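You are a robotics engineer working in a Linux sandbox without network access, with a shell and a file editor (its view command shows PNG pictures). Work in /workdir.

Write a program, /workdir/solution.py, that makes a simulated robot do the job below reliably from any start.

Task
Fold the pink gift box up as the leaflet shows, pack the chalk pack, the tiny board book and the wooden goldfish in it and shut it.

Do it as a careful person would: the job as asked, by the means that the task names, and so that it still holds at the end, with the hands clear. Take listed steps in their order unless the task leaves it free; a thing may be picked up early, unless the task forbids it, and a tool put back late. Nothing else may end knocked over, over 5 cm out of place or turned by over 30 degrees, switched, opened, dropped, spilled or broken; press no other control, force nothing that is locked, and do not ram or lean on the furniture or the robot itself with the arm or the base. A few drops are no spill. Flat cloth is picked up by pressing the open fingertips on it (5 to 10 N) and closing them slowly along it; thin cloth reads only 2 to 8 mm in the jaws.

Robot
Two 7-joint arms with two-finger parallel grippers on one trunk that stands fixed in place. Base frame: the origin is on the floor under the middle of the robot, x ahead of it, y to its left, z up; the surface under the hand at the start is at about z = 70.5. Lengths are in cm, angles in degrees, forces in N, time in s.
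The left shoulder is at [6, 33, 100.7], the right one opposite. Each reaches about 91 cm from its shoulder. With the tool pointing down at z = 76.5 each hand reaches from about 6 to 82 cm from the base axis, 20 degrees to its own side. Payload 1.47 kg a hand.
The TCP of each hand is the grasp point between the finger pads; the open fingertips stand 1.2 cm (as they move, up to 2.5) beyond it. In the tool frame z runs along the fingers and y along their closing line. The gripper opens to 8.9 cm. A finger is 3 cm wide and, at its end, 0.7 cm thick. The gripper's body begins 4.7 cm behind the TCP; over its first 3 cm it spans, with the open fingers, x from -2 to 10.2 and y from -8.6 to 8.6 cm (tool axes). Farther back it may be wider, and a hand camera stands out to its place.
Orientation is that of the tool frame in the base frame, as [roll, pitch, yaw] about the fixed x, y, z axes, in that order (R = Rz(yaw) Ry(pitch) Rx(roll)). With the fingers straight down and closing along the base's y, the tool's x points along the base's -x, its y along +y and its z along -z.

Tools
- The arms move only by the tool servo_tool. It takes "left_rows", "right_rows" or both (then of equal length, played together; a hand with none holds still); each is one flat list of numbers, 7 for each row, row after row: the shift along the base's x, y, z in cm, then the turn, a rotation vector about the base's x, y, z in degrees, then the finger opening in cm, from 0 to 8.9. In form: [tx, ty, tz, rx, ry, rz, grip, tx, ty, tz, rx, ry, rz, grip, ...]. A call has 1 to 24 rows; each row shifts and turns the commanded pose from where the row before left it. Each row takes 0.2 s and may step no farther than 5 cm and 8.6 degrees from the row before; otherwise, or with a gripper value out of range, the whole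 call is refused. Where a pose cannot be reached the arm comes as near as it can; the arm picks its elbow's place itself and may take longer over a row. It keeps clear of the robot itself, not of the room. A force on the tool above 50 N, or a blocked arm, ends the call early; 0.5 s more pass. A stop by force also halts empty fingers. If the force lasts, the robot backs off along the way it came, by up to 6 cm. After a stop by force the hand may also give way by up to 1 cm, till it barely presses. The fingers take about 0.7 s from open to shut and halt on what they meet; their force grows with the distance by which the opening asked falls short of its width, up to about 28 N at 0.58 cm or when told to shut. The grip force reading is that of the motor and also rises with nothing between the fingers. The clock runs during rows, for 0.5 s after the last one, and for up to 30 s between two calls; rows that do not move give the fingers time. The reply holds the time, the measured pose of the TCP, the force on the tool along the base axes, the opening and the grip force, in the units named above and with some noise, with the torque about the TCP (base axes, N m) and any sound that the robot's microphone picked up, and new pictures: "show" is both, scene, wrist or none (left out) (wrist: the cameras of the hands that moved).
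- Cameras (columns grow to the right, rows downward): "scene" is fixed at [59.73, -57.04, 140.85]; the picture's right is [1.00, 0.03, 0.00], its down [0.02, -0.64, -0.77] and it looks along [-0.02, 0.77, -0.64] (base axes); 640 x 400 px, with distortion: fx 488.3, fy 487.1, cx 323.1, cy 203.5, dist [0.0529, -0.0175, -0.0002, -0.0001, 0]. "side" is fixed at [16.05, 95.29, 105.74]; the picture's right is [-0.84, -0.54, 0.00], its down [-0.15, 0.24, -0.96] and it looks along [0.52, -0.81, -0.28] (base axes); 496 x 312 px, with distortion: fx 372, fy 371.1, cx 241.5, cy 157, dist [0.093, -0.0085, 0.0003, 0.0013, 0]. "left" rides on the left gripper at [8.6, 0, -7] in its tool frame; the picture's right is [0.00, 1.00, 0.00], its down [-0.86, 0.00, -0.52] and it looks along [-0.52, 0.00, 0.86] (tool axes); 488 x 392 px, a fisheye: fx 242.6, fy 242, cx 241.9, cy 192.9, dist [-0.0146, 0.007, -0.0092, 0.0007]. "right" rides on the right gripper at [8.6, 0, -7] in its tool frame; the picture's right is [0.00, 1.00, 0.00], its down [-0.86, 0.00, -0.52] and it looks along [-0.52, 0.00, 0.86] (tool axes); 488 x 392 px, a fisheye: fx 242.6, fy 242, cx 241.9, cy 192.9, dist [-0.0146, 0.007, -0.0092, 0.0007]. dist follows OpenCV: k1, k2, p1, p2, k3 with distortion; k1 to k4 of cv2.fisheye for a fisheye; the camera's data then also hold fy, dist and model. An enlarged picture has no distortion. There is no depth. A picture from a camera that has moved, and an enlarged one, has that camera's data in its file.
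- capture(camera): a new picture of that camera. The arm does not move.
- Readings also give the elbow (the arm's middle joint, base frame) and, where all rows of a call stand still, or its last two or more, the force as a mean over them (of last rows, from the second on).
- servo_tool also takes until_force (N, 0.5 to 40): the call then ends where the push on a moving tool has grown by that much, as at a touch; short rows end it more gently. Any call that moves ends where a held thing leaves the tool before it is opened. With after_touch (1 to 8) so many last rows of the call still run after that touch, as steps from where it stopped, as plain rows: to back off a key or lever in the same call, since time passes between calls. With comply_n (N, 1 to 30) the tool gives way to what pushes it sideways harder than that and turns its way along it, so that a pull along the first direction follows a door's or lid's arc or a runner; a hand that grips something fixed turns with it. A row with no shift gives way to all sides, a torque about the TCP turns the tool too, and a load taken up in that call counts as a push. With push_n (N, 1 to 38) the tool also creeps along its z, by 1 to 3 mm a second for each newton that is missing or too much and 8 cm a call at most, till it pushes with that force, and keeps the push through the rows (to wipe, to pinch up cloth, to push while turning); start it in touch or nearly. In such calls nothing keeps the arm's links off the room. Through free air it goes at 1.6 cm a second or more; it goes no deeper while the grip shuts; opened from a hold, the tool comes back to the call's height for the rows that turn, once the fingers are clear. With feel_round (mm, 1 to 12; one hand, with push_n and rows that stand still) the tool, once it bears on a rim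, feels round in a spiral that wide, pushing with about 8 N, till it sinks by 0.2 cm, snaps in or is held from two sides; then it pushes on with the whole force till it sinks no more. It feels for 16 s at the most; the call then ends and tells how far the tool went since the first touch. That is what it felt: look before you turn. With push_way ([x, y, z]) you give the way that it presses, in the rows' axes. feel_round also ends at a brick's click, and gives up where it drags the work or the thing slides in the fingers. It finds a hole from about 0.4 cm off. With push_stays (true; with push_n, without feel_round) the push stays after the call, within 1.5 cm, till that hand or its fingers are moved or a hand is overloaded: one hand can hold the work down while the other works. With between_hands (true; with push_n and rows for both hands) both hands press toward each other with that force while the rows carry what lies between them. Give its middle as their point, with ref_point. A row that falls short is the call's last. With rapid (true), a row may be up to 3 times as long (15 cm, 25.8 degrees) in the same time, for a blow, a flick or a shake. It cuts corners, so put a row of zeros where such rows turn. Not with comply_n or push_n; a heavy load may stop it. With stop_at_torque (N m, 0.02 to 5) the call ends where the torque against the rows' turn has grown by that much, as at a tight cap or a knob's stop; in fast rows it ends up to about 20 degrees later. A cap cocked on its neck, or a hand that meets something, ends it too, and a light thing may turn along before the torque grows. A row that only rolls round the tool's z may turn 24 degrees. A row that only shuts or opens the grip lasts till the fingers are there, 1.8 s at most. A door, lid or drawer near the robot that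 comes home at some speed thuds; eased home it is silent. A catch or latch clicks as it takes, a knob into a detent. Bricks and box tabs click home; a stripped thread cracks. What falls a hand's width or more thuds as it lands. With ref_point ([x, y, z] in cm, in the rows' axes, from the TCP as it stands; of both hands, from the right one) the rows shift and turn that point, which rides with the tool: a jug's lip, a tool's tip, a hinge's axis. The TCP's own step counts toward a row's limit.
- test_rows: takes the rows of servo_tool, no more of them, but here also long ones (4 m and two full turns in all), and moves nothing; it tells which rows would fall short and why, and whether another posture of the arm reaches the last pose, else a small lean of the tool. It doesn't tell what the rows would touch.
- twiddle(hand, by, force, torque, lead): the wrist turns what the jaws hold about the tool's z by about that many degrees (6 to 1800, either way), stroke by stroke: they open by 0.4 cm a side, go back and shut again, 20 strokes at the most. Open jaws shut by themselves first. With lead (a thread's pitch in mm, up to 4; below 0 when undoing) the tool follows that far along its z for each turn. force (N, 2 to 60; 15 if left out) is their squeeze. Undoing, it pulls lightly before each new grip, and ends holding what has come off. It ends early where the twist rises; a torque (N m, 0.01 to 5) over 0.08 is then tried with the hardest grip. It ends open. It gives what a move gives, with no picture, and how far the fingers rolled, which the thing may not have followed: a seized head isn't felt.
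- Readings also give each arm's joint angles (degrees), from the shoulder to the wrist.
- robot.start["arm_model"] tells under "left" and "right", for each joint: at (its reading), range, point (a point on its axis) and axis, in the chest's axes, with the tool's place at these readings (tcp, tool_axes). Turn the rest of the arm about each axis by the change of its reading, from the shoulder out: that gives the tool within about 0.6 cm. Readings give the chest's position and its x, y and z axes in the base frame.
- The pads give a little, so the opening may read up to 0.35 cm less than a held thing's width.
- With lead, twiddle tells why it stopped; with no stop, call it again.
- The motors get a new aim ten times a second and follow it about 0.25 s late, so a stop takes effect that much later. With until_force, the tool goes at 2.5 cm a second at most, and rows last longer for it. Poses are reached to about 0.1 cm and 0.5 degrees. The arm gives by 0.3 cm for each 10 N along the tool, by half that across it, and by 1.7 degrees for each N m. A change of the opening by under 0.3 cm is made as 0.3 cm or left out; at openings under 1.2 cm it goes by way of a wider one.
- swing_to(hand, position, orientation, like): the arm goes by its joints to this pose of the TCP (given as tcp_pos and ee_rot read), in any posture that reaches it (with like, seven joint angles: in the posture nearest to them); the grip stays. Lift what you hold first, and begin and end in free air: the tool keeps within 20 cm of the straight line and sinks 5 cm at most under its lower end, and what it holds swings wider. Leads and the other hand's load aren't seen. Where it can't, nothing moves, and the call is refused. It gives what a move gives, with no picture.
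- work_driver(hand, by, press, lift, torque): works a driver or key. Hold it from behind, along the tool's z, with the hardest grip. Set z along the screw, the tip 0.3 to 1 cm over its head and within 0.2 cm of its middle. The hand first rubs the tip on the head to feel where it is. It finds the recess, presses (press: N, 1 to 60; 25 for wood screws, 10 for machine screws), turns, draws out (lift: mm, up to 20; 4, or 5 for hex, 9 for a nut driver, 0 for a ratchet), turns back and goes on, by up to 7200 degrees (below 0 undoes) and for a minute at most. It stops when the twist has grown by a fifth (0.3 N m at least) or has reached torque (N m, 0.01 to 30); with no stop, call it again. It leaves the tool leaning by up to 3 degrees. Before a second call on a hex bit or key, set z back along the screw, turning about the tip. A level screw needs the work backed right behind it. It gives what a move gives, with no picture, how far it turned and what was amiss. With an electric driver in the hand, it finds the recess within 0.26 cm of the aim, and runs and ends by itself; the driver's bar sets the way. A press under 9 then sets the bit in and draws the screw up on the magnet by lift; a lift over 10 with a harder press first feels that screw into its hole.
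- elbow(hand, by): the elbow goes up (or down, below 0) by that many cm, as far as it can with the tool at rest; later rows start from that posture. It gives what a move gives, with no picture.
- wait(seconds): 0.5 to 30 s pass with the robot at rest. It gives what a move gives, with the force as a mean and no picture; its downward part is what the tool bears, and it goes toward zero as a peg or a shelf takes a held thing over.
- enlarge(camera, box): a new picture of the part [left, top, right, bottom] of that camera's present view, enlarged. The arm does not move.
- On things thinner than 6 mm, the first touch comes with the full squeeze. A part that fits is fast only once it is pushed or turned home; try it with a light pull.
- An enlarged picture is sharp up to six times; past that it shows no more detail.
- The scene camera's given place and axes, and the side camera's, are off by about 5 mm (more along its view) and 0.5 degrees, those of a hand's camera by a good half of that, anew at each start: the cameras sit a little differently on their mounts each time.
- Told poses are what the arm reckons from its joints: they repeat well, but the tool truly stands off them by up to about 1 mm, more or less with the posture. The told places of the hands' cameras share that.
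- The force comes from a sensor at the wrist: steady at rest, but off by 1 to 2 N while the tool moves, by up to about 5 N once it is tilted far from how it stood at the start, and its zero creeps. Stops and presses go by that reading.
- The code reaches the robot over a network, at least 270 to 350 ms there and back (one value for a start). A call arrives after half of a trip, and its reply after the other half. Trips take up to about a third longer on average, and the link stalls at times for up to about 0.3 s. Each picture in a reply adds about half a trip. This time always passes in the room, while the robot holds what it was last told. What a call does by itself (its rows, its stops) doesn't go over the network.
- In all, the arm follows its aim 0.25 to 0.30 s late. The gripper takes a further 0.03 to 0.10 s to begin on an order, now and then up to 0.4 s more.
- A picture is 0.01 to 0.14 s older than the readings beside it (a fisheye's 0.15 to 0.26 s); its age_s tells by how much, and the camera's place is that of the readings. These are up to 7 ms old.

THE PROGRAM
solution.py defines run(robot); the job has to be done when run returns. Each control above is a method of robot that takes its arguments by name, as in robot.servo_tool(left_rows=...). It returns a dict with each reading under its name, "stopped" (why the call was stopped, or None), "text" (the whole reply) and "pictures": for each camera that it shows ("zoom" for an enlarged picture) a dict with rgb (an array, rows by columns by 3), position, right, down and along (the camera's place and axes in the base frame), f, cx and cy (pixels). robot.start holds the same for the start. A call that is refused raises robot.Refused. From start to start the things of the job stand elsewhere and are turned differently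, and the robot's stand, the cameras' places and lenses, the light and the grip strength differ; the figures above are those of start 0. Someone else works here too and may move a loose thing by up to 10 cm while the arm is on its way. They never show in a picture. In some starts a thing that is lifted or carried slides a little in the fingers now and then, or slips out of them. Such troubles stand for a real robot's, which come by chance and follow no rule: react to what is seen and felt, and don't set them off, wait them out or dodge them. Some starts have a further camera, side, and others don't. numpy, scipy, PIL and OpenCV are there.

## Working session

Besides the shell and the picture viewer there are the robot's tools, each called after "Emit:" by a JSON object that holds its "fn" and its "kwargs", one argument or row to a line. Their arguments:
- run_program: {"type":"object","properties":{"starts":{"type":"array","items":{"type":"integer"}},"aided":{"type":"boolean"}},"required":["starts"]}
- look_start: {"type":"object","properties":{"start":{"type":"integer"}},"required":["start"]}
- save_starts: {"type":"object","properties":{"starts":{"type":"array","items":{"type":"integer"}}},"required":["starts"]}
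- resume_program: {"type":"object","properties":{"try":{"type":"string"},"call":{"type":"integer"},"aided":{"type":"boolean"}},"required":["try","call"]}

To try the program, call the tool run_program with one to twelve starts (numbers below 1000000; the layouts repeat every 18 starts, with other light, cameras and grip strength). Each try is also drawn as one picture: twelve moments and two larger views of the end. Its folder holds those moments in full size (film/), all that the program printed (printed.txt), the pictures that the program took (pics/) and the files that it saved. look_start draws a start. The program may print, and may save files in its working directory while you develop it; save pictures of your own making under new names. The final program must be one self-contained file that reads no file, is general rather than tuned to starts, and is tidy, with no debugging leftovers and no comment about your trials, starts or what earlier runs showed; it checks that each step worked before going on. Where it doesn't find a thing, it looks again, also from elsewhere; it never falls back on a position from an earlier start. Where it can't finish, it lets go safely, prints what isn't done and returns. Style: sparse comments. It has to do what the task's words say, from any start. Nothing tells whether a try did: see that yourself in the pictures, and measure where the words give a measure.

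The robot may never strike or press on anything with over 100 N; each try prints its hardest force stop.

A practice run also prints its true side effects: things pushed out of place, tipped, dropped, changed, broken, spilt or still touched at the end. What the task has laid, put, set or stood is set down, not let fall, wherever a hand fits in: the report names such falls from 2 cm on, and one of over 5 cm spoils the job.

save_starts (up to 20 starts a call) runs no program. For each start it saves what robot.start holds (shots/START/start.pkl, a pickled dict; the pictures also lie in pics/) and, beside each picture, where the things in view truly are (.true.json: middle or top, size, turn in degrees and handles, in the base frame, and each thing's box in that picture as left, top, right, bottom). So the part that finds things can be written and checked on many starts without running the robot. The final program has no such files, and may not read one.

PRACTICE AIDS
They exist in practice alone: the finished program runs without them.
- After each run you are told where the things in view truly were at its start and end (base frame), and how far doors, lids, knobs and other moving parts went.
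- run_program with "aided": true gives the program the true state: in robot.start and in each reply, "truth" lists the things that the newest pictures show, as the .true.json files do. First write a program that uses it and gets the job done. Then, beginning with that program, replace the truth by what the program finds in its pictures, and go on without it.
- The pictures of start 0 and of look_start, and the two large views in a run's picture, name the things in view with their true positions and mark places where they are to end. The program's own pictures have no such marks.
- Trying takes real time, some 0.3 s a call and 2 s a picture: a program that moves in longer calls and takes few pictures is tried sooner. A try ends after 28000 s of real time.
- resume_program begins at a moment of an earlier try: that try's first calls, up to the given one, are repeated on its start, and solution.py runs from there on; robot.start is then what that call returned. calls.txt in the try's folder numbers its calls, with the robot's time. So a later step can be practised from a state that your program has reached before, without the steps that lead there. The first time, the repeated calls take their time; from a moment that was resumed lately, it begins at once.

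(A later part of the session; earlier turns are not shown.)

```bash
cd /workdir && cat src/a_core.py
```

```text
"""Fold the pink mailer box, pack the three toys from the tray in it and shut it."""
import re
from collections import namedtuple

import cv2
import numpy as np
from scipy.spatial.transform import Rotation

TABLE = 70.5
TRAY = 71.1
CARD = 0.28
TOYS = {"chalk pack": (7.5, 4.2, 1.6), "tiny board book": (5.2, 5.2, 1.7), "wooden goldfish": (6.7, 3.6, 1.6)}
HAND = {1: "left", -1: "right"}
U, V, Z = np.eye(3)
FLIP = np.diag([1.0, -1.0, 1.0])
CAMERA = np.array([8.6, 0, -7])


class Failed(Exception):
    pass


class OutOfReach(Failed):
    pass


# ---------------------------------------------------------------- geometry

def vec(*values):
    return np.array(values, float)


def unit(v):
    return v / np.linalg.norm(v)


def sind(a):
    return np.sin(np.radians(a))


def cosd(a):
    return np.cos(np.radians(a))


def wrap(a):
    return (a + 180) % 360 - 180


def azimuth(v):
    return np.degrees(np.arctan2(v[1], v[0]))


def heading(a):
    return vec(cosd(a), sind(a), 0)


def rot(v):
    return cv2.Rodrigues(np.radians(np.asarray(v, float)))[0]


def rotvec(R):
    return np.degrees(Rotation.from_matrix(R).as_rotvec())


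def span(a, b, step):
    return np.linspace(a, b, int(np.ceil(abs(b - a) / step)) + 1)


def tool(yaw, lean=0.0, toward=0.0):
    """Fingers down, camera side at azimuth yaw, the wrist leaning toward an azimuth."""
    return rot(lean * heading(toward + 90)) @ rot(yaw * Z) @ np.diag([1.0, -1.0, -1.0])


def tilt_of(R):
    size = np.hypot(R[0, 2], R[1, 2])
    return vec(R[1, 2], -R[0, 2], 0) / max(size, 1e-9) * np.degrees(np.arctan2(size, -R[2, 2]))


def yaw_of(R):
    return azimuth((R[0, 0] - R[1, 1], R[1, 0] + R[0, 1]))


def tip_length(grip):
    """How far the fingertips stand beyond the TCP."""
    return np.sqrt(5.5 ** 2 - (grip / 2 - 0.9) ** 2) - 2.99


def tips_at(point, R, grip, pad=None):
    """The pose with the fingertips at a point: their middle, or the pad on the side `pad`."""
    side = 0 if pad is None else np.sign(R[:, 1] @ pad) * grip / 2
    return point - R @ vec(0, side, tip_length(grip)), R, grip


def tips_of(pose):
    return pose[0] + pose[1][:, 2] * tip_length(pose[2])


def opened(pose, grip):
    return pose[0], pose[1], grip


def shifted(pose, by):
    return pose[0] + by, pose[1], pose[2]


def backed(pose, by):
    return shifted(pose, -by * pose[1][:, 2])


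# ---------------------------------------------------------------- the blank

def _both(half):
    return half + [(u, -v) for u, v in reversed(half) if v]


def _panels():
    """name: (parent, point on the crease, crease axis, outline); u runs to the lid, v to the left."""
    notch = [(-11.15 + 1.05 * cosd(a), 1.05 * sind(a)) for a in (90, 60, 30, 0)]
    corner = [(24.65 + 2.1 * sind(a), 5.1 + 2.1 * cosd(a)) for a in (0, 22.5, 45, 67.5, 90)]
    ear = [(5.68, 8.5), (5.68, 13.0), (6.1, 13.42), (9.38, 13.42), (10.73, 10.95), (10.93, 8.5)]
    inner = [(-5.15, 15.31), (-4.85, 20.82), (-3.85, 20.82), (-3.65, 21.1), (-2.05, 21.1), (-1.85, 20.82)]
    panels = {
        "floor": (None, None, None, _both([(-5.4, 8.83), (5.4, 8.83)])),
        "front": ("floor", -5.4 * U, V, _both([(-5.4, 8.5), (-11.15, 8.5)] + notch)),
        "back": ("floor", 5.4 * U, -V, _both([(5.4, 8.5), (11.2, 8.5)])),
        "lid": ("back", 11.2 * U, -V, _both([(11.2, 7.82), (21.55, 7.82)])),
        "flap": ("lid", 21.55 * U, -V, _both([(21.55, 7.2)] + corner)),
    }
    for s, name in HAND.items():
        for part, parent, crease, outline in (
                ("front ear", "front", 8.5, [(-u, v) for u, v in ear]),
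                ("back ear", "back", 8.5, ear),
                ("wing", "lid", 7.82, [(11.35, 7.82), (11.6, 8.8), (12.3, 9.85), (13.9, 11.35), (15.9, 12.55),
                                       (19.38, 12.55), (20.97, 7.82)]),
                ("outer", "floor", 8.83, [(-5.53, 8.83), (-5.53, 14.65), (5.53, 14.65), (5.53, 8.83)]),
                ("top", name + " outer", 14.65, [(-5.15, 14.65), (-5.15, 15.31), (5.15, 15.31), (5.15, 14.65)]),
                ("inner", name + " top", 15.31, inner + [(-u, v) for u, v in inner[::-1]])):
            panels[name + " " + part] = (parent, s * crease * V, s * U, [(u, s * v) for u, v in outline])
    return panels


def _rim(outline, step):
    corners = np.c_[outline, np.zeros(len(outline))]
    return np.concatenate([np.linspace(a, b, int(np.linalg.norm(b - a) / step) + 1, endpoint=False)
                           for a, b in zip(corners, np.roll(corners, -1, 0))])


PANELS = _panels()
RIMS = {name: _rim(panel[3], 2.0) for name, panel in PANELS.items()}


def panel_frames(angles):
    """For each panel, the turn and shift that take the flat blank's (u, v, 0) to its middle plane in the box frame."""
    frames = {}
    for name, (parent, point, axis, _) in PANELS.items():
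        R, t = frames[name] = frames.get(parent, (np.eye(3), CARD / 2 * Z))
        if angles.get(name):
            Q = rot(axis * angles[name])
            frames[name] = R @ Q, t + R @ (point - Q @ point)
    return frames


def outside_at(name, angles, u, v):
    """A point on a panel's outer face, and the panel's axes."""
    R, t = panel_frames(angles)[name]
    return t + R @ vec(u, v, -CARD / 2), R


class Box:
    def __init__(self, x, y, yaw, angles=()):
        self.place = vec(x, y, yaw)
        self.angles = dict.fromkeys(PANELS, 0.0) | dict(angles)

    @property
    def centre(self):
        return vec(*self.place[:2], TABLE)

    @property
    def axes(self):
        return rot(self.place[2] * Z)

    def point(self, p):
        return self.centre + np.asarray(p) @ self.axes.T

    def local(self, points):
        return (points - self.centre) @ self.axes

    def outline(self):
        """Points along the edges of all panels, in the box frame."""
        return np.concatenate([t + RIMS[name] @ R.T for name, (R, t) in panel_frames(self.angles).items()])

    def world(self, way, side=1):
        """Poses planned in the box frame for its left side, in the base frame for the given side."""
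        M = np.eye(3) if side > 0 else FLIP
        return [(self.point(M @ p), self.axes @ M @ R @ M, g) for p, R, g in way]


# ---------------------------------------------------------------- the arms

class Arm:
    GIRTH = vec(8, 8, 9, 9, 8, 6, 4.5, 6)

    def __init__(self, start, name):
        model, chest = start["arm_model"][name], vec(*start["chest position"])
        self.sign = 1 if name == "right" else -1
        self.at, self.limits = np.array(model["at"]), np.array(model["range"])
        self.points = np.array(model["point"]) + chest
        self.axes = np.array([unit(vec(*a)) for a in model["axis"]])
        self.tcp = np.array(model["tcp"]) + chest
        self.R = Rotation.from_matrix(np.array(model["tool_axes"]).T).as_matrix()
        self.shoulder = self.points[0]

    def twist(self, p, R):
        """The camera side's azimuth, counted from the direction in which the arm stretches."""
        return wrap(yaw_of(R) - azimuth(p - self.shoulder))

    def forward(self, q):
        R, t, points, axes = np.tile(np.eye(3), (len(q), 1, 1)), np.zeros((len(q), 3)), [], []
        for p, a, turn in zip(self.points, self.axes, np.radians(q - self.at).T):
            points.append(R @ p + t)
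            axes.append(R @ a)
            R = R @ Rotation.from_rotvec(np.outer(turn, a)).as_matrix()
            t = points[-1] - R @ p
        return R @ self.tcp + t, R @ self.R, np.stack(points, 1), np.stack(axes, 1)

    def solve(self, poses, spare=1.0):
        """Elbow-up joint angles for each pose, kept `spare` from their limits, and by how much they miss it."""
        p, R = np.array([pose[0] for pose in poses]), np.array([pose[1] for pose in poses])
        q = np.array([(self.sign * azimuth(a - self.shoulder), 25, 0, 100, 0, 50, -self.sign * self.twist(a, b))
                      for a, b in zip(p, R)])
        low, high = self.limits.T + [[spare], [-spare]]
        free = np.ones((len(q), 1, 7))
        for i in range(24):
            x, Q, points, axes = self.forward(q)
            miss = np.c_[(p - x) / 30, Rotation.from_matrix(R @ Q.mT).as_rotvec()][..., None]
            J = np.concatenate([np.cross(axes, x[:, None] - points) / 30, axes], 2).mT * free
            ease = -np.radians(q * [0, 0, 0.5 * (i < 12), 0, 0, 0, 0])[..., None]
            damping = (1e-4 + 0.02 * miss.mT @ miss) * np.eye(6)
            step = np.degrees(J.mT @ np.linalg.solve(J @ J.mT + damping, miss - J @ ease) + ease)[..., 0]
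            step /= np.maximum(1, np.abs(step).max(1, keepdims=True) / 20)
            q = np.clip(q + step, low, high)
            free = ((low < q) & (q < high) | (i < 12))[:, None]
        return q, 30 * np.linalg.norm(miss[..., 0], axis=1)

    def shortfall(self, poses, margin=1.0):
        """Zero for each pose that the arm reaches with `margin` cm and some degrees in each joint to spare."""
        farther = [(p + margin * unit(p - 15 * R[:, 2] - self.shoulder), R) for p, R, _ in poses]
        wound = np.abs([self.twist(p, R) for p, R in farther]) - 168 + 4 * margin
        across = [21 + 1.6 * margin - np.linalg.norm((p - 20 * R[:, 2] - FLIP @ self.shoulder)[:2]) for p, R, _ in poses]
        q, miss = self.solve(farther, 1 + 3 * margin)
        folded = 19.7 + 1.4 * margin - np.linalg.norm(self.forward(q)[2][:, 5] - self.shoulder, axis=1)
        return np.maximum(0, [miss - 0.1, wound / 5, across, folded]).sum(0)

    def balls(self, poses):
        """For each pose, the middles of balls of radius GIRTH that stand for the arm and its hand."""
        p, R, joints, _ = self.forward(self.solve(poses)[0])
        shoulder, elbow, wrist = joints[:, 0], joints[:, 3], joints[:, 5]
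        return np.stack([(shoulder + elbow) / 2, elbow, 0.65 * elbow + 0.35 * wrist, 0.3 * elbow + 0.7 * wrist,
                         wrist, joints[:, 6], p - 9 * R[..., 2], p + R @ CAMERA], 1)


class Robot:
    """Collects the hands' ways, as lists of (TCP, axes, opening), and plays them in as few calls as it can."""

    def __init__(self, robot):
        self.api, self.reading = robot, robot.start
        self.arms = {s: Arm(robot.start, name) for s, name in HAND.items()}
        self.queue = {s: [] for s in HAND}
        self.sent = {s: self.measured(s) for s in HAND}
        self.carrying, self.clicks = False, 0

    def call(self, control, **arguments):
        self.reading = getattr(self.api, control)(**arguments)
        self.clicks += "".join(re.findall("heard:.*", self.reading["text"])).count("click")
        return self.reading

    def measured(self, s):
        r, name = self.reading, HAND[s]
        R = Rotation.from_euler("xyz", r[name + "_ee_rot"], degrees=True).as_matrix()
        return vec(*r[name + "_tcp_pos"]), R, float(np.clip(r[name + "_grip_width"], 0, 8.9))

    def aim(self, s):
        return self.queue[s][-1] if self.queue[s] else self.sent[s]

    def pose(self, s):
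        self.play()
        return self.measured(s)

    def force(self, s):
        self.play()
        return vec(*self.reading.get(HAND[s] + "_mean force", self.reading[HAND[s] + "_wrist_force"]))

    def crowding(self, s, poses, others):
        """Zero for each pose in which this arm keeps well clear of the other one in all of its poses."""
        mine, theirs = self.arms[s].balls(poses), self.arms[-s].balls(others)
        gaps = np.linalg.norm(mine[:, None, :, None] - theirs[:, None], axis=-1) - Arm.GIRTH - Arm.GIRTH[:, None]
        return np.maximum(0, 7 - gaps.min((1, 2, 3)))

    def move(self, s, way, step=3.0, turn=7.0, rest=0, together=False, **options):
        """A move with options of the servo tool is played at once; it returns whether until_force ended it."""
        if options or self.queue[-s] and not together:
            self.play()
        for p1, R1, g1 in way:
            p, R, g = self.aim(s)
            spin = rotvec(R1 @ R.T)
            n = max(1, int(np.ceil(max(np.linalg.norm(p1 - p) / step, np.linalg.norm(spin) / turn) - 1e-6)))
            self.queue[s] += [(p + (p1 - p) * f, rot(spin * f) @ R, g + (g1 - g) * f) for f in np.arange(1, n + 1) / n]
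        self.queue[s] += [self.aim(s)] * rest
        return bool(options) and self.play(**options)

    def play(self, show="none", **options):
        count = max(map(len, self.queue.values()))
        ways = {s: way + way[-1:] * (count - len(way)) for s, way in self.queue.items() if way}
        self.queue, first = {s: [] for s in HAND}, 0
        while first < count:
            last, rows = min(count, first + 24), {}
            for s, way in ways.items():
                steps = [[*(b[0] - a[0]), *rotvec(b[1] @ a[1].T), b[2]] for a, b in zip([self.sent[s]] + way[first:], way[first:last])]
                rows[HAND[s] + "_rows"] = np.ravel(steps).round(5).tolist()
            reply = self.call("servo_tool", **rows, **options, **({"show": show} if last == count and show != "none" else {}))
            why = reply["stopped"] or ""
            short = [s for s in ways if HAND[s] + " hand out of reach" in reply["text"]]
            for s, way in ways.items():
                self.sent[s] = opened(self.measured(s), way[last - 1][2]) if why or s in short else way[last - 1]
            for s in short:
                if not why and np.linalg.norm(self.sent[s][0] - ways[s][last - 1][0]) > 1.2:
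                    raise OutOfReach("the %s hand can't reach" % HAND[s])
            if "left the tool" in why and not self.carrying or short and not why:
                done = min(first + int(re.search(r"row (\d+)", why + " row 24").group(1)), last) - bool(why)
                for s, way in ways.items():
                    self.move(s, way[done:], 4.5, 8.4, together=True)
                return self.play(show, **options)
            if why and "until_force" in options and not re.search("limit|blocked|left the tool", why):
                return True
            if why:
                raise Failed(why.split(" (the readings")[0])
            first = last
        return False

    def stay(self, s, rows, **options):
        return self.move(s, [], rest=rows, **options)

    def grip(self, s, opening, step=9.0):
        self.move(s, [opened(self.aim(s), g) for g in span(self.aim(s)[2], opening, step)[1:]], rest=2)

    def wait(self, seconds):
        self.play()
        self.call("wait", seconds=seconds)

    def settle(self, *hands, show="none"):
        """In free air a hand is where it is told to be, whatever a push or a stop has added to its aim."""
        for s in hands:
            self.stay(s, 2, together=True)
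        self.play(show)
        self.sent.update({s: opened(self.measured(s), self.sent[s][2]) for s in hands})

    def raise_elbow(self, s):
        sag = self.arms[s].balls([self.pose(s)])[0, 1, 2] - self.reading[HAND[s] + "_elbow"][2]
        if sag > 3 or abs(self.reading[HAND[s] + "_joint angles"][2]) > 45:
            self.call("elbow", hand=HAND[s], by=float(max(sag, 0) + 4))

    def straighten(self, s, pose=None, limit=40):
        """Takes the arm back to its elbow-up posture if it has wandered off; only well clear of things."""
        p, R, _ = pose or self.pose(s)
        natural, miss = self.arms[s].solve([(p, R)])
        if miss[0] < 0.1 and np.abs(natural[0] - self.reading[HAND[s] + "_joint angles"]).max() > limit:
            try:
                self.call("swing_to", hand=HAND[s], position=p.tolist(), like=natural[0].tolist(),
                          orientation=Rotation.from_matrix(R).as_euler("xyz", degrees=True).tolist())
            except self.api.Refused:
                return
            self.settle(s)

    def glide(self, s, pose, together=False):
        """A move in free air: it rises early, sinks late and turns the wrist the way round in which it has room."""
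        arm, ends = self.arms[s], (self.aim(s), pose)
        (a, b), (tilt0, tilt1) = map(tips_of, ends), (tilt_of(end[1]) for end in ends)
        twist0, twist1 = (arm.twist(tips_of(end), end[1]) for end in ends)
        corner = vec(*min(a, b, key=lambda point: point[2])[:2], max(a[2], b[2]))
        length = 2 * max(np.linalg.norm(corner - a), np.linalg.norm(corner - b))
        sweep = twist1 - twist0 + azimuth(b - arm.shoulder) - azimuth(a - arm.shoulder)
        n, way = int(max(length / 4.6, np.hypot(np.linalg.norm(tilt1 - tilt0), sweep) / 7.3)) + 1, []
        for f in np.arange(1, n + 1) / n:
            point = (1 - f) ** 2 * a + 2 * f * (1 - f) * corner + f ** 2 * b
            yaw = azimuth(point - arm.shoulder) + twist0 + (twist1 - twist0) * f
            way.append(tips_at(point, rot(tilt0 + (tilt1 - tilt0) * f) @ tool(yaw), ends[0][2] + (pose[2] - ends[0][2]) * f))
        self.move(s, way, step=4.95, turn=8.55, together=together)
```

```bash
cd /workdir && cat src/e_main.py
```

```text
    def spot_toy(self, toy, view):
        near = (self.room.from_tray < 12) | (np.linalg.norm(GROUND[..., :2] - self.box.place[:2], axis=-1) < 32)
        place = find_toy(toy, view, TRAY, near & (self.room.from_things > 0.5))
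        if place is not None:
            self.toys[toy] = place
        return place

    def seek_toy(self, toy):
        """Looks where the toy was last, then over the tray and on the way to the box."""
        tray, beside = self.room.tray[:2], self.box.point(-18 * V)[:2]
        last, behind = self.toys.get(toy, tray)[:2], (180, 200, 160)
        for spot, choices in ((last, USUAL), (last, behind), (tray, USUAL), (beside, USUAL), (beside, behind),
                              (tray + (10, 0), behind), (tray - (0, 12), behind), (self.box.place[:2], behind)):
            self.go_to_look(-1, self.outlook(-1, choices, box=Box(*spot, 0)))
            if self.spot_toy(toy, *self.views(-1)) is not None:
                return
        raise Failed("the %s isn't to be seen" % toy)

    def grasp_for(self, toy):
        """The best pose across the toy's width, with its lean and depth; it leans toward its camera side only."""
        (length, width, height), (x, y, yaw, *_), arm = TOYS[toy], self.toys[toy], self.bot.arms[-1]
        floor = TRAY if self.room.from_tray[cells(vec(x, y))] < 0 else TABLE
        body = np.array([(10.4, 0, -8), (0, 8.6, -6), (0, -8.6, -6), (0, 0, -20)])
        options = []
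        for lean in (10, 20, 30):
            depth = 1.28 - 1.6 * sind(lean) - 0.3 * (toy not in ASIDE)
            for side in yaw + np.arange(0, 360, 90 if length == width else 180):
                pose = tips_at(vec(x, y, floor + height - depth), tool(side, lean, side), width)
                near_box = np.maximum(0, ((8, 15, 24) - np.abs(self.box.local(pose[0] + body @ pose[1].T))).min(1)).max()
                fingers = pose[0] + np.outer((1, -1), pose[1][:, 1]) * (width / 2 + 1.2)
                crowded = sum(np.maximum(0, 1.6 + other[4] / 2 - np.linalg.norm(fingers[:, :2] - other[:2], axis=1)).max()
                              for name, other in self.toys.items() if name != toy and name not in self.packed)
                short = arm.shortfall([pose, shifted(pose, 6 * Z)] + self.box.world([stow_pose(0.9, 0, 1.2, lean, width)])).max()
                options.append((short + near_box + crowded + lean / 100 + abs(arm.twist(*pose[:2]) - 60) / 2000, lean, depth, pose))
        return min(options, key=lambda option: option[0])[1:]

    def take(self, toy):
        """Where glare hides the toy from close above, a fresh look from afar has to do."""
        bot, width, sought = self.bot, TOYS[toy][1], toy not in self.toys
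        if sought:
            self.seek_toy(toy)
        for _ in range(8):
            bot.glide(-1, opened(shifted(self.grasp_for(toy)[2], 6 * Z), width + 2.4))
            bot.raise_elbow(-1)
            sought = self.spot_toy(toy, *self.views(-1)) is None and not sought
            if sought:
                self.seek_toy(toy)
                continue
            lean, depth, pose = self.grasp_for(toy)
            if np.linalg.norm(pose[0] + 6 * Z - bot.aim(-1)[0]) > 1.2 or np.linalg.norm(rotvec(pose[1] @ bot.aim(-1)[1].T)) > 12:
                continue
            wide = opened(pose, width + 1.7)
            bot.move(-1, [shifted(wide, 2.2 * Z)], step=1.5)
            if bot.move(-1, [wide], step=0.4, until_force=5):
                self.lift(-1, 0.2)
            short = (bot.aim(-1)[0] - pose[0])[2]
            if short < 0.8:
                bot.grip(-1, width - 0.6, step=0.5)
                if abs(bot.pose(-1)[2] - width + 0.1) < 0.42:
                    return lean, depth - short
                bot.grip(-1, min(8.9, max(width, bot.pose(-1)[2]) + 1.7))
            self.lift(-1, 2)
        raise Failed("the fingers don't get hold of the " + toy)

    def stow(self, toy, lean, depth):
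        """Carries the toy low and round to the box's right side, then over its wall and down."""
        bot, (_, width, height), v = self.bot, TOYS[toy], SLOTS[toy]
        taken, clear = bot.aim(-1), 1.1 * (toy not in ASIDE)

        def at(u, v, z):
            return opened(self.box.world([stow_pose(u, v, z, lean, width)])[0], taken[2])

        bot.carrying = True
        bot.move(-1, [shifted(taken, 1.5 * Z), shifted(taken, 3.2 * Z)], step=0.7)
        bot.move(-1, [shifted(bot.aim(-1), min(0, tips_of(self.planned(-1))[1] - 27) * self.box.axes[:, 1])], step=2.0)
        bot.glide(-1, at(-1, -27, 4.4))
        bot.raise_elbow(-1)
        if not self.update(self.views(1)):
            raise Failed("the box isn't to be seen")
        low = CARD + height - depth + clear
        bot.move(-1, [at(-1, -18, 4.4), at(-1, -15, 8.2), at(-1, v, 8.2)], step=2.0)
        for u in (0.7, -0.1):
            bot.move(-1, [at(u, v, 7.6)], step=1.0)
            if not bot.move(-1, [at(u, v, low + 0.6)], step=0.5, until_force=4):
                bot.move(-1, [at(u, v, low - 0.3 * (not clear))], step=0.15, until_force=3)
            if tips_of(bot.pose(-1))[2] - TABLE < 4.6:
                break
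        else:
            raise Failed("the %s doesn't go down into the box" % toy)
        bot.carrying = False
        bot.grip(-1, width + 0.6)
        self.lift(-1, 2)

    def put_back(self, taken):
        """Sets a toy that is still in the fingers down where it was taken."""
        bot = self.bot
        if bot.pose(-1)[2] > bot.aim(-1)[2] + 0.15:
            bot.move(-1, [shifted(bot.aim(-1), max(0, TABLE + 9 - tips_of(bot.aim(-1))[2]) * Z)], step=1.0)
            bot.glide(-1, shifted(taken, 7 * Z))
            bot.move(-1, [taken], step=0.4, until_force=4)

    def push_aside(self, toy):
        """Near a wall there is no room for the fingers, so a toy is pushed there."""
        now, goal, side = self.packed[toy], ASIDE[toy], np.sign(ASIDE[toy])

        def at(v, gap, height):
            return stow_pose(0.7, side * (TOYS[toy][1] / 2 + 0.85 + gap) - v, height, 10, 0.0)

        if not 0.5 < side * (goal - now) < 4.5:
            return
        self.rise_inside()
        self.go(-1, [at(now, 0.45, 8), at(now, 0.45, 2.8)], step=1.5)
        if not self.go(-1, [at(now, 0.45, 1.2)], step=0.4, until_force=3):
            self.go(-1, [at(goal, 0, 1.2)], step=0.25, rest=2)
            self.go(-1, [at(goal, 0.4, 1.2)])
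        self.lift(-1, 2)
        self.rise_inside()

    def rise_inside(self):
        """Takes the right hand to where it looks down into the box."""
        if np.abs(tips_of(self.planned(-1))[:2]).max() < 6:
            self.go(-1, [shifted(self.planned(-1), max(0, 9 - tips_of(self.planned(-1))[2]) * Z), PEEK], step=2.0)
        else:
            self.stand_back(1, self.box.world([PEEK]))
            self.glide(-1, shifted(PEEK, 14 * V))
            self.go(-1, [PEEK])

    def toys_inside(self, view):
        floor = footprint([rectangle(10.8, 16.2)], self.box.place, 0.5)
        found = {toy: find_toy(toy, view, TABLE + CARD, floor) for toy in TOYS}
        return {toy: self.box.local(vec(*place[:2], TABLE))[1] for toy, place in found.items() if place is not None}

    def look_inside(self, toy):
        self.rise_inside()
        views = self.views(-1, 1)
        if not self.update(views[1:]):
            self.go(-1, [shifted(PEEK, 22 * V)])
            self.look()
            self.rise_inside()
            views = self.views(-1)
        self.packed = self.toys_inside(views[0])
        for aside in (5.5, -5.5):
            if toy not in self.packed:
                self.go(-1, [shifted(PEEK, aside * V)])
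                self.packed |= self.toys_inside(*self.views(-1))

    def pack(self, toy):
        if self.holder or self.plan(FOR_PACKING, (-1,))[1] is not None:
            self.bring(FOR_PACKING, -1)
            self.let_go()
        self.stand_back(1, self.box.world([PEEK]))
        for other in ASIDE:
            if other in self.packed:
                self.push_aside(other)
        if tips_of(self.planned(-1))[1] < 15 and tips_of(self.planned(-1))[2] < 20:
            self.go(-1, [shifted(self.planned(-1), (20 - tips_of(self.planned(-1))[1]) * V)], step=4.0)
        elif tips_of(self.planned(-1))[2] > 20:
            self.bot.straighten(-1, limit=20)
        grasp = self.take(toy)
        taken = self.bot.aim(-1)
        try:
            self.stow(toy, *grasp)
        except Failed:
            self.put_back(taken)
            raise

    def work(self, what, done, step, look=None):
        """Repeats a step, told how often it has been tried, until a look shows that it is done."""
        self.caution, troubled = 0.0, False
        for attempt in range(6):
            try:
                if troubled:
                    self.retreat()
                    self.look()
                    if look:
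                        look()
                    troubled = False
                if done():
                    return
                if attempt < 5:
                    step(attempt)
                    (look or self.look)()
            except Failed as why:
                print("%s: %s" % (what, why))
                troubled = True
                if isinstance(why, OutOfReach) or "blocked" in str(why):
                    self.caution += 0.7
                    self.tolerated.clear()
        raise Failed("couldn't " + what)

    def fold_side(self, s):
        def angle(*parts):
            return self.angle(*parts, side=s)

        self.work("square the lid", lambda: self.angle("back") > 81 and self.angle("back", "lid") < 94, lambda n: self.square_lid(4 * n))
        self.work("raise the %s wall" % HAND[s], lambda: angle("outer") > 35 and angle("top", "inner") > 36, lambda n: self.raise_side(s))
        self.work("lock the %s wall" % HAND[s], lambda: s in self.seated and angle("outer") > 82, lambda n: self.lock_side(s, n))

    def do(self):
        angle, work = self.angle, self.work
        for view in self.survey():
            for toy in TOYS:
                self.spot_toy(toy, view)
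        work("fold the front wall", lambda: angle("front") > 70, lambda n: self.fold_front())
        work("lift the lid", lambda: angle("lid") > 8 or angle("back") > 18, lambda n: self.prise_lid(8.5 + 1.5 * n))
        work("lift the back wall", lambda: angle("back") > 18, lambda n: self.lift_back())
        work("fold the back wall", lambda: angle("back") > 80, lambda n: self.push_back(148 + 3 * n))
        for s in (-1, 1):
            work("straighten the lid", lambda: angle("lid") < 10, lambda n: self.square_lid(4 * n))
            work("fold the %s ears" % HAND[s], lambda: not self.unfolded_ears(s), lambda n: self.fold_ears(s, 160 + 3 * n))
        for s in (1, -1):
            self.fold_side(s)
        for toy in TOYS:
            work("pack the " + toy, lambda: toy in self.packed, lambda n: self.pack(toy), lambda: self.look_inside(toy))
        self.go(-1, [shifted(self.planned(-1), 14 * V)])
        self.look()
        for s in (-1, 1):
            work("fold the %s wing" % HAND[s], lambda: angle("wing", side=s) > 84, lambda n: self.fold_wing(s, 162 + 4 * n))
        work("bend the flap", lambda: angle("flap") > 36, lambda n: self.bend_flap(93 + 8 * n))
        work("shut the lid", lambda: self.tucked() and angle("lid") > 86, self.shut)


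def run(robot):
    job = Job(robot)
    try:
        job.do()
    except Failed as why:
        print("Not done:", why)
        job.retreat()
```

```bash
cd /workdir && sed -n 1,290p src/d_ops.py
```

```text
# ---------------------------------------------------------------- looking, holding and shifting the box

DOWN = [0, 0, -1]


class Bench:
    def __init__(self, robot):
        self.bot = Robot(robot)
        self.mounts = {s: np.zeros(6) for s in HAND}
        self.box = self.room = None
        self.before, self.seated, self.tolerated, self.caution = {}, set(), {}, 0.0
        self.holder, self.held_at, self.pressing = None, None, False

    def go(self, s, way, **options):
        return self.bot.move(s, self.box.world(way, s), **options)

    def glide(self, s, pose, **options):
        self.bot.glide(s, self.box.world([pose], s)[0], **options)

    def planned(self, s):
        p, R, grip = self.bot.aim(s)
        M = np.eye(3) if s > 0 else FLIP
        return M @ self.box.local(p), M @ self.box.axes.T @ R @ M, grip

    def reaches(self, s, way, box=None, margin=0.7):
        return not self.bot.arms[s].shortfall((box or self.box).world(way, s), margin).any()

    def enter(self, s, pose, by, side):
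        """Brings the hand from free air to `by` short of the pose."""
        far, near = porch(pose, by, side)
        way = self.box.world([far, near, pose], s)
        if self.holder is None and self.bot.crowding(-s, [self.bot.aim(-s)], way).any():
            self.stand_back(-s, way)
        self.glide(s, far)
        self.go(s, [near])

    def leave(self, s, by, side):
        far, near = porch(self.planned(s), by, side)
        self.go(s, [near], step=2.0)
        self.go(s, [far], step=3.5)
        self.bot.raise_elbow(s)

    def lift(self, s, by):
        self.bot.move(s, [shifted(self.bot.aim(s), by * Z)], step=0.5)

    # looking

    def views(self, *hands):
        self.bot.settle(*hands, show="wrist")
        return [View(self.bot.reading["pictures"][HAND[s]], self.mounts[s], self.bot.measured(-s)) for s in hands]

    def outlook(self, s, choices=USUAL, height=33.0, away=21.0, box=None, others=None):
        """The first of these sides from which the hand can look at the box with ease, clear of the other arm."""
        poses = (box or self.box).world([look_pose(around, height, away + more, askew)
                                         for more in (0, 8, 16) for around in choices for askew in (0, 30)], s)
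        wound = np.abs([self.bot.arms[s].twist(p, R) for p, R, _ in poses]) - 135
        crowded = self.bot.crowding(s, poses, others or [self.bot.aim(-s)])
        return poses[np.argmin(self.bot.arms[s].shortfall(poses, 2.0) + np.maximum(0, wound) / 10 + crowded)]

    def go_to_look(self, s, pose):
        """The pose is high above everything, so that an arm that falls short of it can change its posture there."""
        if np.linalg.norm(pose[0] - self.bot.aim(s)[0]) > 2.5:
            self.bot.play()
            try:
                self.bot.glide(s, pose)
                self.bot.play()
            except OutOfReach:
                if tips_of(self.bot.aim(s))[2] < TABLE + 20:
                    raise
            self.bot.straighten(s, pose)

    def stand_back(self, s, others, box=None):
        self.go_to_look(s, self.outlook(s, box=box, others=others + [self.bot.aim(-s)]))

    def survey(self):
        """Finds the blank and what lies round it, and calibrates the hands' cameras on the blank."""
        for x, y in ((54, 38), (46, 48), (62, 28), (54, 38)):
            for s in HAND:
                self.bot.glide(s, (vec(x, y if s > 0 else y - 55, TABLE + 37), tool(70 * s), 8.9), together=True)
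            wide = self.views(1, -1)
            place = find_blank(wide)
            if place is None:
                continue
            self.box, views = Box(*place), wide[:]
            for choices, height, away in (((65, 80, 50, 95), 23.0, 23.0), (USUAL, 33.0, 21.0)):
                for s in HAND:
                    self.bot.straighten(s)
                for s in HAND:
                    self.bot.glide(s, self.outlook(s, choices, height, away), together=True)
                views += self.views(1, -1)
            if calibrate(self.box, [Silhouette(view) for view in views], self.mounts) < 0.025:
                self.room = Room(wide, self.box.place)
                return wide
            for mount in self.mounts.values():
                mount[:] = 0
        raise Failed("the flat box isn't to be seen")

    def expect(self, angles):
        """What a step is to change; the next look starts from these angles and searches them anew."""
        self.before = {name: self.box.angles[name] for name in angles} | self.before
        self.box.angles.update(angles)

    def update(self, views):
        """Fits the box to new pictures; returns whether they show it."""
        silhouettes, angles = [Silhouette(view) for view in views], self.box.angles
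        springy = ["lid", "flap"] + ["back"] * (len(self.seated) < 2) + ["front"] * (len(self.seated) < 2 and self.held_at is not CLAMP)
        springy += [HAND[s] + " " + part for s in HAND if s not in self.seated for part in ("outer", "top", "inner")]
        loose = {name: 4 for name in springy if angles[name]} | dict.fromkeys(self.before, 25)
        box = fit_box(self.box, silhouettes, loose)
        if any(abs(box.angles[name] - angles[name]) > 9 for name in self.before):
            box = best_of([box, fit_box(Box(*self.box.place, angles | self.before), silhouettes, loose)], silhouettes)
        if max(silhouette.mismatch(box) for silhouette in silhouettes) > 0.025:
            box = best_of([box, fit_box(search_box(self.box, silhouettes), silhouettes, dict.fromkeys(loose, 25))], silhouettes)
            if max(silhouette.mismatch(box) for silhouette in silhouettes) > 0.06:
                return False
        self.box, self.before = box, {}
        return True

    def look(self):
        free = sorted((s for s in HAND if s != self.holder), key=lambda s: tips_of(self.bot.aim(s))[2])
        for choices, height in ((USUAL, 33.0), ((75, 60, 90, 45), 38.0), ((150, 165, 110, 200), 38.0)):
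            for s in free:
                self.go_to_look(s, self.outlook(s, choices, height))
            if self.update(self.views(*free)):
                return
        raise Failed("the box isn't to be seen")

    # holding

    def holds(self, s, hold):
        if self.holder == s and self.held_at is hold:
            return True
        self.let_go()
        return False

    def now_holding(self, s, hold):
        self.holder, self.held_at, meant = s, hold, self.planned(s)[0]
        self.look()
        if np.linalg.norm((self.planned(s)[0] - meant)[:2]) > 2.0:
            raise Failed("the box isn't where it was")

    def hold_down(self, s, hold, force):
        if self.holds(s, hold):
            return
        self.enter(s, shifted(hold.pose, 2 * Z), 2.5, hold.side)
        if self.go(s, [shifted(hold.pose, 2 * Z), shifted(hold.pose, 0.3 * Z)], step=1.0, until_force=8):
            raise Failed("the fingers meet something above the card")
        self.bot.stay(s, 10, push_n=force, push_way=DOWN, push_stays=True)
        slack = self.bot.force(s) * (1, 1, 0) / 35
        if np.linalg.norm(slack) > 0.05:
            self.bot.move(s, [shifted(self.bot.aim(s), slack)], rest=3, push_n=force, push_way=DOWN, push_stays=True)
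        self.now_holding(s, hold)

    def pinch(self, s, pose, opening, side):
        """Takes a panel by its faces; the pose's own opening is its thickness."""
        self.enter(s, opened(pose, opening), 7, side)
        if self.go(s, [opened(pose, opening)], step=1.5, until_force=8):
            raise Failed("the fingers meet something on their way in")
        self.bot.grip(s, pose[2] + 1.1, step=0.6)
        self.bot.grip(s, 0.0)
        self.bot.stay(s, 1)
        if not -0.2 < self.bot.pose(s)[2] - pose[2] < 0.4:
            raise Failed("the card isn't between the fingers")

    def clamp(self, s, hold):
        if self.holds(s, hold):
            return
        angles = self.box.angles
        pose = lid_grip(angles["back"], angles["lid"], 35) if hold is LID_CLAMP else hold.pose
        self.pinch(s, pose, hold.opening + 0.15 * min(20, abs(90 - angles["front"])), hold.side)
        if hold is CLAMP:
            angles["front"] = 90
        self.now_holding(s, hold)

    def press(self):
        if not self.pressing:
            self.bot.stay(self.holder, 7, push_n=9, push_way=DOWN, push_stays=True)
        self.pressing = True

    def ease(self):
        """Takes the downward push off without letting go."""
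        if self.pressing:
            self.lift(self.holder, 0.03 * max(0, self.bot.force(self.holder)[2]) + 0.05)
            self.bot.settle(self.holder)
        self.pressing = False

    def let_go(self):
        s, hold = self.holder, self.held_at
        if s is None:
            return
        self.ease()
        self.holder = self.held_at = None
        if hold.opening:
            self.bot.grip(s, 4.0)
            self.leave(s, 8, hold.side)
        else:
            self.lift(s, 1.5)
            self.leave(s, 4, hold.side)
            self.bot.settle(s)

    def retreat(self):
        """Takes both hands off the box, whatever they were doing."""
        self.bot.carrying = False
        for s in sorted(HAND, key=lambda s: s == self.holder):
            for back in (8, 0):
                try:
                    self.back_off(s, back)
                    break
                except Failed:
                    self.bot.sent[s] = self.bot.measured(s)
            if tips_of(self.bot.measured(s))[2] > TABLE + 20:
                self.bot.straighten(s)

    def back_off(self, s, by):
        if s == self.holder:
            self.let_go()
        elif tips_of(self.bot.pose(s))[2] < TABLE + HIGH - 1:
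            width = self.bot.pose(s)[2]
            if self.bot.aim(s)[2] < width - 0.1:
                self.bot.grip(s, min(8.9, width + 2.5))
            self.leave(s, by, ABOVE)
        self.bot.settle(s)

    # shifting

    def plan(self, needs, sides, slack=0.0):
        """The working side and the place to which the box has to go first, if any."""
        now, outline = self.box.place, self.box.outline()

        def lack(s, place):
            reach = needs.lack_of_reach(s, place[None], self.bot.arms, self.caution)
            return (needs.lack_of_room(s, place[None], self.room, 0) + 3 * reach)[0]

        here = {s: lack(s, now) for s in sides}
        if min(here.values()) <= self.tolerated.get((needs, sides), 0) + slack:
            return min(sides, key=here.get), None
        places = np.array([(self.room.edge + x, y, yaw) for x in np.arange(1.5, 15) for y in range(4, 42, 2) for yaw in range(-48, 55, 6)])
        least = min(0.8, self.room.clearance(self.box.point(outline)).min())
        crowded = sum(np.maximum(0, wanted - self.room.clearance(placed(outline, now + (places - now) * f)).min(1))
                      for f, wanted in ((0.25, least), (0.5, least), (0.75, least), (1, 2.0)))
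        effort = np.linalg.norm(places[:, :2] - now[:2], axis=1) / 20 + (abs(places[:, 2] - now[2]) + abs(places[:, 2] - 5)) / 80
        best = (np.inf, None, None)
        for s in sides:
            cost = effort + 0.5 * sides.index(s) + 5 * (crowded + needs.lack_of_room(s, places, self.room, 1))
            for batch in np.array_split(np.argsort(cost)[:1600], 20):
                if cost[batch[0]] >= best[0]:
                    break
                total = cost[batch] + 5 * needs.lack_of_reach(s, places[batch], self.bot.arms, 1 + self.caution)
                if total.min() < best[0]:
                    best = (total.min(), s, places[batch[total.argmin()]])
        _, s, goal = best
        there = lack(s, goal)
        self.tolerated[needs, sides] = there + 0.5 * (there > 0)
        arrived = np.abs((goal - now) / (0.7, 0.7, 3)).max() < 1
        return s, goal if there < here[s] - 0.1 and not arrived else None

    def bring(self, needs, *sides):
        """Shifts the box to where both hands can do a step; returns the side that is to work."""
        for slack in (0, 0.2, 0.7, 1.5):
            s, goal = self.plan(needs, sides, slack)
            if goal is None:
                return s
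            if self.box.angles["front"] < 60:
                self.drag(goal)
            else:
                usual = SIDE_CLAMP if len(self.seated) == 2 else CLAMP
                options = [(self.holder, self.held_at)] + [(-s, hold) for hold in needs.holds] + [(1, usual), (-1, usual)]
                able = ((h, hold) for h, hold in options
                        if h and hold.opening and all(self.reaches(h, entered([hold.pose], 8, hold.side), box) for box in (self.box, Box(*goal))))
                self.clamp(*next(able, (1, usual)))
                self.ease()
                self.take_along(goal, step=1.2, turn=3.5)
            self.look()
        raise Failed("the box doesn't go where it is needed")

    def take_along(self, goal, **options):
        """The holding hand takes the box to the goal, turning it early; the other one keeps out of the way."""
        s, start = self.holder, self.box.place
        way = [Box(*(start + (goal - start) * (f, f, min(1, 2 * f)))).world([self.planned(s)], s)[0] for f in span(0, 1, 0.25)[1:]]
        self.stand_back(-s, way, Box(*goal))
        self.bot.move(s, way, **options)
        self.box.place = goal

    def drag(self, goal):
        """Where four panels meet, the fingertips can turn the flat blank, too; they slip a little and go beyond the goal."""
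        self.let_go()
        self.hold_down(1, DRAG, 12)
        way = goal - self.box.place
```

```bash
cd /workdir && sed -n 290,540p src/d_ops.py
```

```text
        way = goal - self.box.place
        beyond = np.r_[way[:2] * (0.25 + 0.4 / max(1.0, np.linalg.norm(way[:2]))), 0.3 * way[2]]
        self.take_along(goal + beyond, step=0.9, turn=3, rest=2, push_n=12, push_way=DOWN, push_stays=True)
        self.box.place = goal


# ---------------------------------------------------------------- the steps of the job

# Where across the box each toy is let down, and where the first two are pushed: just clear of the lid's wings.
SLOTS = {"chalk pack": 2.9, "tiny board book": -2.4, "wooden goldfish": 0.5}
ASIDE = {"chalk pack": 4.9, "tiny board book": -4.4}


class Job(Bench):
    def __init__(self, robot):
        super().__init__(robot)
        self.toys, self.packed, self.shutter = {}, {}, None

    def angle(self, *parts, side=None):
        return sum(self.box.angles[HAND[side] + " " + part if side else part] for part in parts)

    def expect_side(self, s, **angles):
        self.expect({HAND[s] + " " + part.replace("_", " "): angle for part, angle in angles.items()})

    def fold_front(self):
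        s = self.bring(FOR_FRONT, -1, 1)
        self.hold_down(-s, HOLD_MIDDLE, 22)
        first = max(0, self.angle("front") - 20)
        outside = shifted(front_way(first), -2 * U)
        self.expect({"front": 81})
        self.enter(s, outside, 2, LOW)
        self.go(s, [outside] + [front_way(a) for a in span(first, 148, 6)], step=0.8, rest=2)
        self.bot.wait(4)
        self.go(s, [front_way(a) for a in span(148, 68, 10)], step=1.2)
        self.leave(s, 5, LOW)

    def prise_lid(self, force):
        """Lifts the lid by friction on its wing's edge until its crease keeps a bend."""
        def push(lid):
            return dict(push_n=force, push_way=(self.box.axes @ (-rot(-lid * V) @ WING_OUTWARD * (1, s, 1))).tolist())

        s = self.bring(FOR_BACK, 1, -1)
        self.hold_down(-s, HOLD_MIDDLE, 22)
        beside = prise_way(0, -0.8)
        self.enter(s, shifted(beside, 0.7 * Z), 0, LOW)
        if not self.go(s, [shifted(beside, -0.8 * Z)], step=0.15, until_force=2.5):
            raise Failed("the fingers don't find the table")
        off = (self.planned(s)[0] - beside[0])[2] * Z - 0.03 * Z
        self.expect({"lid": 13})
        self.go(s, [shifted(prise_way(0, past), off) for past in (-0.8, 0.3)], step=0.2)
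        self.bot.stay(s, 6, **push(0))
        self.bot.sent[s] = self.box.world([prise_way(0, 0.3)], s)[0]
        for lid in (0, 17, 34):
            self.go(s, [prise_way(lid + more, 0.3) for more in (8.5, 17)], step=0.3, **push(lid + 8.5))
            if np.linalg.norm(self.bot.force(s)) < 2:
                break
        self.go(s, [shifted(self.planned(s), 3.5 * WING_OUTWARD)], step=0.6)
        self.leave(s, 0, LOW + 4 * Z)

    def lift_back(self):
        s = self.bring(FOR_BACK, 1, -1)
        self.hold_down(-s, HOLD_FLOOR, 22)
        back, lid = self.angle("back"), self.angle("lid")
        way = [back_lift_way(a, lid + min(20, (a - back) * 4 / 3)) for a in span(back, 63, 3)]
        outside = shifted(way[0], 2.5 * V)
        self.expect({"back": 27, "lid": 16})
        self.enter(s, shifted(outside, 1.5 * Z), 0, LOW)
        self.go(s, [outside, way[0]], step=0.5)
        self.go(s, way, step=1.6, rest=2)
        self.go(s, way[:len(way) // 4:-2], step=2.2)
        self.go(s, [shifted(self.planned(s), 5 * V)])
        self.leave(s, 0, LOW + 9 * Z)

    def push_back(self, top):
        """First by the flap's edge, where the fingers get behind; once the wall stands, low down and far over."""
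        s = self.bring(FOR_BACK, 1, -1)
        self.hold_down(-s, HOLD_SIDE, 26)
        back, lid = self.angle("back"), self.angle("lid")
        if back < 60:
            keys = [(back, lid, 23.5, 0), (60, lid + 15, 24.0, 0), (98, lid + 15, 24.0, 0), (112, lid + 6, 16, 6)]
        else:
            keys = [(back, lid, 12, max(15, 115 - back - lid)), (100, lid, 12, 15)]
        way = [back_way(*key) for key in between(keys + [(122, lid, 12, 10), (top, lid - 6, 11.6, 5)], 7)]
        self.expect({"back": 86, "lid": lid})
        entry = back_entry(back, lid) if back < 60 else shifted(way[0], 3 * U)
        self.enter(s, entry, 0, LOW + 6 * Z if back < 40 else ABOVE)
        self.go(s, [entry], step=2.0)
        self.go(s, way, step=1.6, rest=2)
        self.bot.wait(10)
        self.go(s, [back_way(*key) for key in between([(top, lid - 6, 11.6, 5), (110, lid, 12, 10), (68, lid, 12, 24)], 5)], step=1.3)
        self.leave(s, 0, ABOVE)

    def steady(self, needs, *sides):
        s = self.bring(needs, *sides)
        self.clamp(-s, *needs.holds)
        self.press()
        return s

    def unfolded_ears(self, s):
        return [wall for wall in ("back", "front") if self.angle(wall + " ear", side=s) < 76]

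    def fold_ears(self, s, top):
        self.steady(FOR_EARS, s)
        for wall in self.unfolded_ears(s):
            lean, first = self.angle(wall), self.angle(wall + " ear", side=s) - 20
            self.expect({HAND[s] + " " + wall + " ear": 89, "back": self.angle("back")})
            self.enter(s, ear_way(wall, lean, first), 7, BESIDE)
            self.go(s, [ear_way(wall, lean, first)], step=1.5)
            self.go(s, [ear_way(wall, lean, b) for b in span(first, top, 9)], step=0.8, rest=8)
            self.go(s, [ear_way(wall, lean, b) for b in span(top, 65, 14)], step=1.2)
            self.leave(s, 8, BESIDE)

    def square_lid(self, more):
        """Stands the back wall upright and straightens the lid, so that neither is in the side wall's way."""
        s = self.steady(FOR_SQUARING, 1, -1)
        now = self.angle("back"), self.angle("lid")
        over = 98 + more * (now[0] < 82), -20 - more * (sum(now) > 92)
        self.expect({"back": 84, "lid": -2})
        self.pinch(s, lid_grip(*now), 7.0, ABOVE)
        self.go(s, [opened(lid_grip(*key, slant=12 + more), 0.0) for key in between([now, over], 10)], step=0.5, turn=2.5, rest=12)
        self.go(s, [opened(lid_grip(88, -3), 0.0)], step=0.5, turn=2.5, rest=1)
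        self.bot.grip(s, 5.0)
        self.leave(s, 9, ABOVE)

    def raise_side(self, s):
        """The holding hand tips the box, so that the other one gets a finger under the side."""
        self.steady(FOR_SIDE, s)
        a, b = self.angle("outer", side=s), self.angle("top", "inner", side=s)
        keys = [key for key in SIDE_KEYS if key[0] > a + 5]
        way = [side_way(*key) for key in between([(a - 8, b, 2.0)] * (a > 12) + keys, 7)]
        self.expect_side(s, outer=50, top=42, inner=12)
        if a <= 12:
            self.ease()
            level, pivot = self.planned(-s), (9.0 if self.angle("outer", side=-s) > 60 else 20.8) * V
            tip = rot(-np.degrees(2.9 / (20.8 + pivot[1])) * U)
            self.go(-s, [(pivot + tip @ (level[0] - pivot), tip @ level[1], 0.0)], step=0.3, turn=1)
        self.enter(s, shifted(way[0], V), 5, BESIDE)
        self.go(s, [shifted(way[0], V), way[0]], step=0.9)
        if a <= 12:
            self.go(-s, [level], step=0.3, turn=1)
            self.press()
        self.go(s, way, step=0.9)
        self.go(s, [shifted(self.planned(s), vec(0, v, 5)) for v in (3, 14)], step=1.5)
        self.leave(s, 0, BESIDE)

    def lock_side(self, s, attempt):
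        """Rolls the inner wall over the ears; while the fingers hold the double wall, the palm presses its tabs home."""
        self.steady(FOR_SIDE, s)
        a, b = self.angle("outer", side=s), self.angle("top", "inner", side=s) + 3
        standing, clicks = a > 80 and b > 160, self.bot.clicks
        self.expect_side(s, outer=90, top=88, inner=92)
        if standing:
            self.enter(s, opened(side_fork_way(90, 180), 3.2), 6, BESIDE)
            self.go(s, [opened(side_fork_way(90, 180), 3.2)], step=1.0)
        else:
            keys = [(a - 25, min(b, 60)), (a, min(b, 60)), (90, 75)]
            self.enter(s, side_fork_way(*keys[0]), 5, BESIDE)
            self.go(s, [side_fork_way(*key) for key in between(keys)], step=0.8)
            self.go(s, [side_fork_way(90, x) for x in span(75, 165, 4.5)], step=0.45)
        for _ in range(4):
            caught = self.bot.clicks > clicks + 1
            for x in (172, 180):
                self.go(s, [side_fork_way(90, x)], rest=2)
            self.bot.stay(s, 15, push_n=26 + 2 * attempt, push_way=DOWN)
            self.lift(s, 1.4)
            self.bot.grip(s, 2.2)
            self.bot.settle(s)
            if caught:
                break
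        self.bot.grip(s, 3.0)
        self.leave(s, 8, BESIDE)
        if self.bot.clicks > clicks + 1 or standing and attempt > 1:
            self.seated.add(s)
            self.box.angles.update({HAND[s] + " top": 90, HAND[s] + " inner": 90, "back": 89})
            self.before = {HAND[s] + " outer": a}

    def fold_wing(self, s, top):
        self.bring(FOR_WING, s)
        self.clamp(-s, LID_CLAMP)
        back, lid, first = self.angle("back"), self.angle("lid"), self.angle("wing", side=s) - 25
        self.expect_side(s, wing=91)
        self.enter(s, wing_way(back, lid, first), 7, BESIDE)
        self.go(s, [wing_way(back, lid, first)], step=1.5)
        self.go(s, [wing_way(back, lid, b) for b in span(first, top, 9)], step=0.8, rest=12)
        self.go(s, [wing_way(back, lid, b) for b in span(top, 65, 14)], step=1.2)
        self.leave(s, 8, BESIDE)
        self.go_to_look(s, self.outlook(s))
        self.let_go()

    def bend_flap(self, top):
        s = self.steady(FOR_FLAP, -1, 1)
        back, lid, now = self.angle("back"), self.angle("lid"), self.angle("flap")
        self.expect({"flap": 47, "lid": lid})
        self.pinch(s, flap_grip(back, lid, now), 6.0, BESIDE)
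        self.go(s, [opened(flap_grip(back, lid, f), 0.0) for f in span(now, top, 5)], turn=5.5, rest=10)
        self.go(s, [opened(flap_grip(back, lid, f), 0.0) for f in span(top, top - 44, 7)])
        self.bot.grip(s, 2.0)
        self.leave(s, 9, BESIDE)

    def back_up(self, s):
        """The fingers stand behind the back wall, so that the box can't give way."""
        self.let_go()
        self.look()
        self.enter(s, shifted(BACKING.pose, 2 * U), 6, BESIDE)
        self.go(s, [shifted(BACKING.pose, 2 * U), shifted(BACKING.pose, 0.6 * U)], step=1.5)
        self.go(s, [BACKING.pose], step=0.3)
        self.now_holding(s, BACKING)

    def tuck(self, s, more):
        """Brings the lid down with its flap held in, until the flap is inside the front wall."""
        self.back_up(-s)
        lid, flap = self.angle("lid"), self.angle("flap")
        keys = [(key[0], key[1] + more * (key[0] > 40), *key[2:]) for key in WEDGE_KEYS if key[0] > lid + 8 or key[0] > 60]
        if lid < 14:
            way = [flap_way(*key) for key in FLAP_KEYS]
        else:
            way = [wedge_way(*key) for key in between([(lid - 5, max(flap - 10, 48), 4.5, 4.0, 8), keys[0]], 8)]
        self.expect({"flap": 97, "lid": 80})
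        self.enter(s, way[0], 4.5, ABOVE)
        self.go(s, way[:1], step=1.5)
        self.go(s, way, step=0.4)
        self.go(s, [wedge_way(*key) for key in between(keys, 5)], step=0.45, turn=3.5)
        self.go(s, [lid_way(*key) for key in between(LID_KEYS, 5)], step=0.45, turn=3.5, rest=2)
        self.lift(s, 1.5)
        self.leave(s, 0, ABOVE)

    def press_lid(self, s, force):
        self.let_go()
        self.expect({"flap": 88, "lid": 91})
        self.enter(s, shifted(LID_PRESS, 4 * Z), 0, ABOVE)
        self.go(s, [shifted(LID_PRESS, -0.3 * Z)], step=0.3, until_force=force - 1)
        self.bot.stay(s, 10, push_n=force, push_way=DOWN)
        self.lift(s, 2)
        self.leave(s, 0, ABOVE)

    def tucked(self):
        return self.angle("lid") > 70 and self.angle("flap") > 70

    def shut(self, attempt):
        """Once the lid is coming down, nothing is left to take the box by, and it stays where it is."""
        if self.angle("lid") < 20 or self.shutter is None:
            self.shutter = self.bring(FOR_SHUTTING, 1, -1)
        if not self.tucked():
            self.tuck(self.shutter, 3 * attempt)
            self.look()
        if self.tucked():
            self.press_lid(self.shutter, 10 + 2 * attempt)
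```

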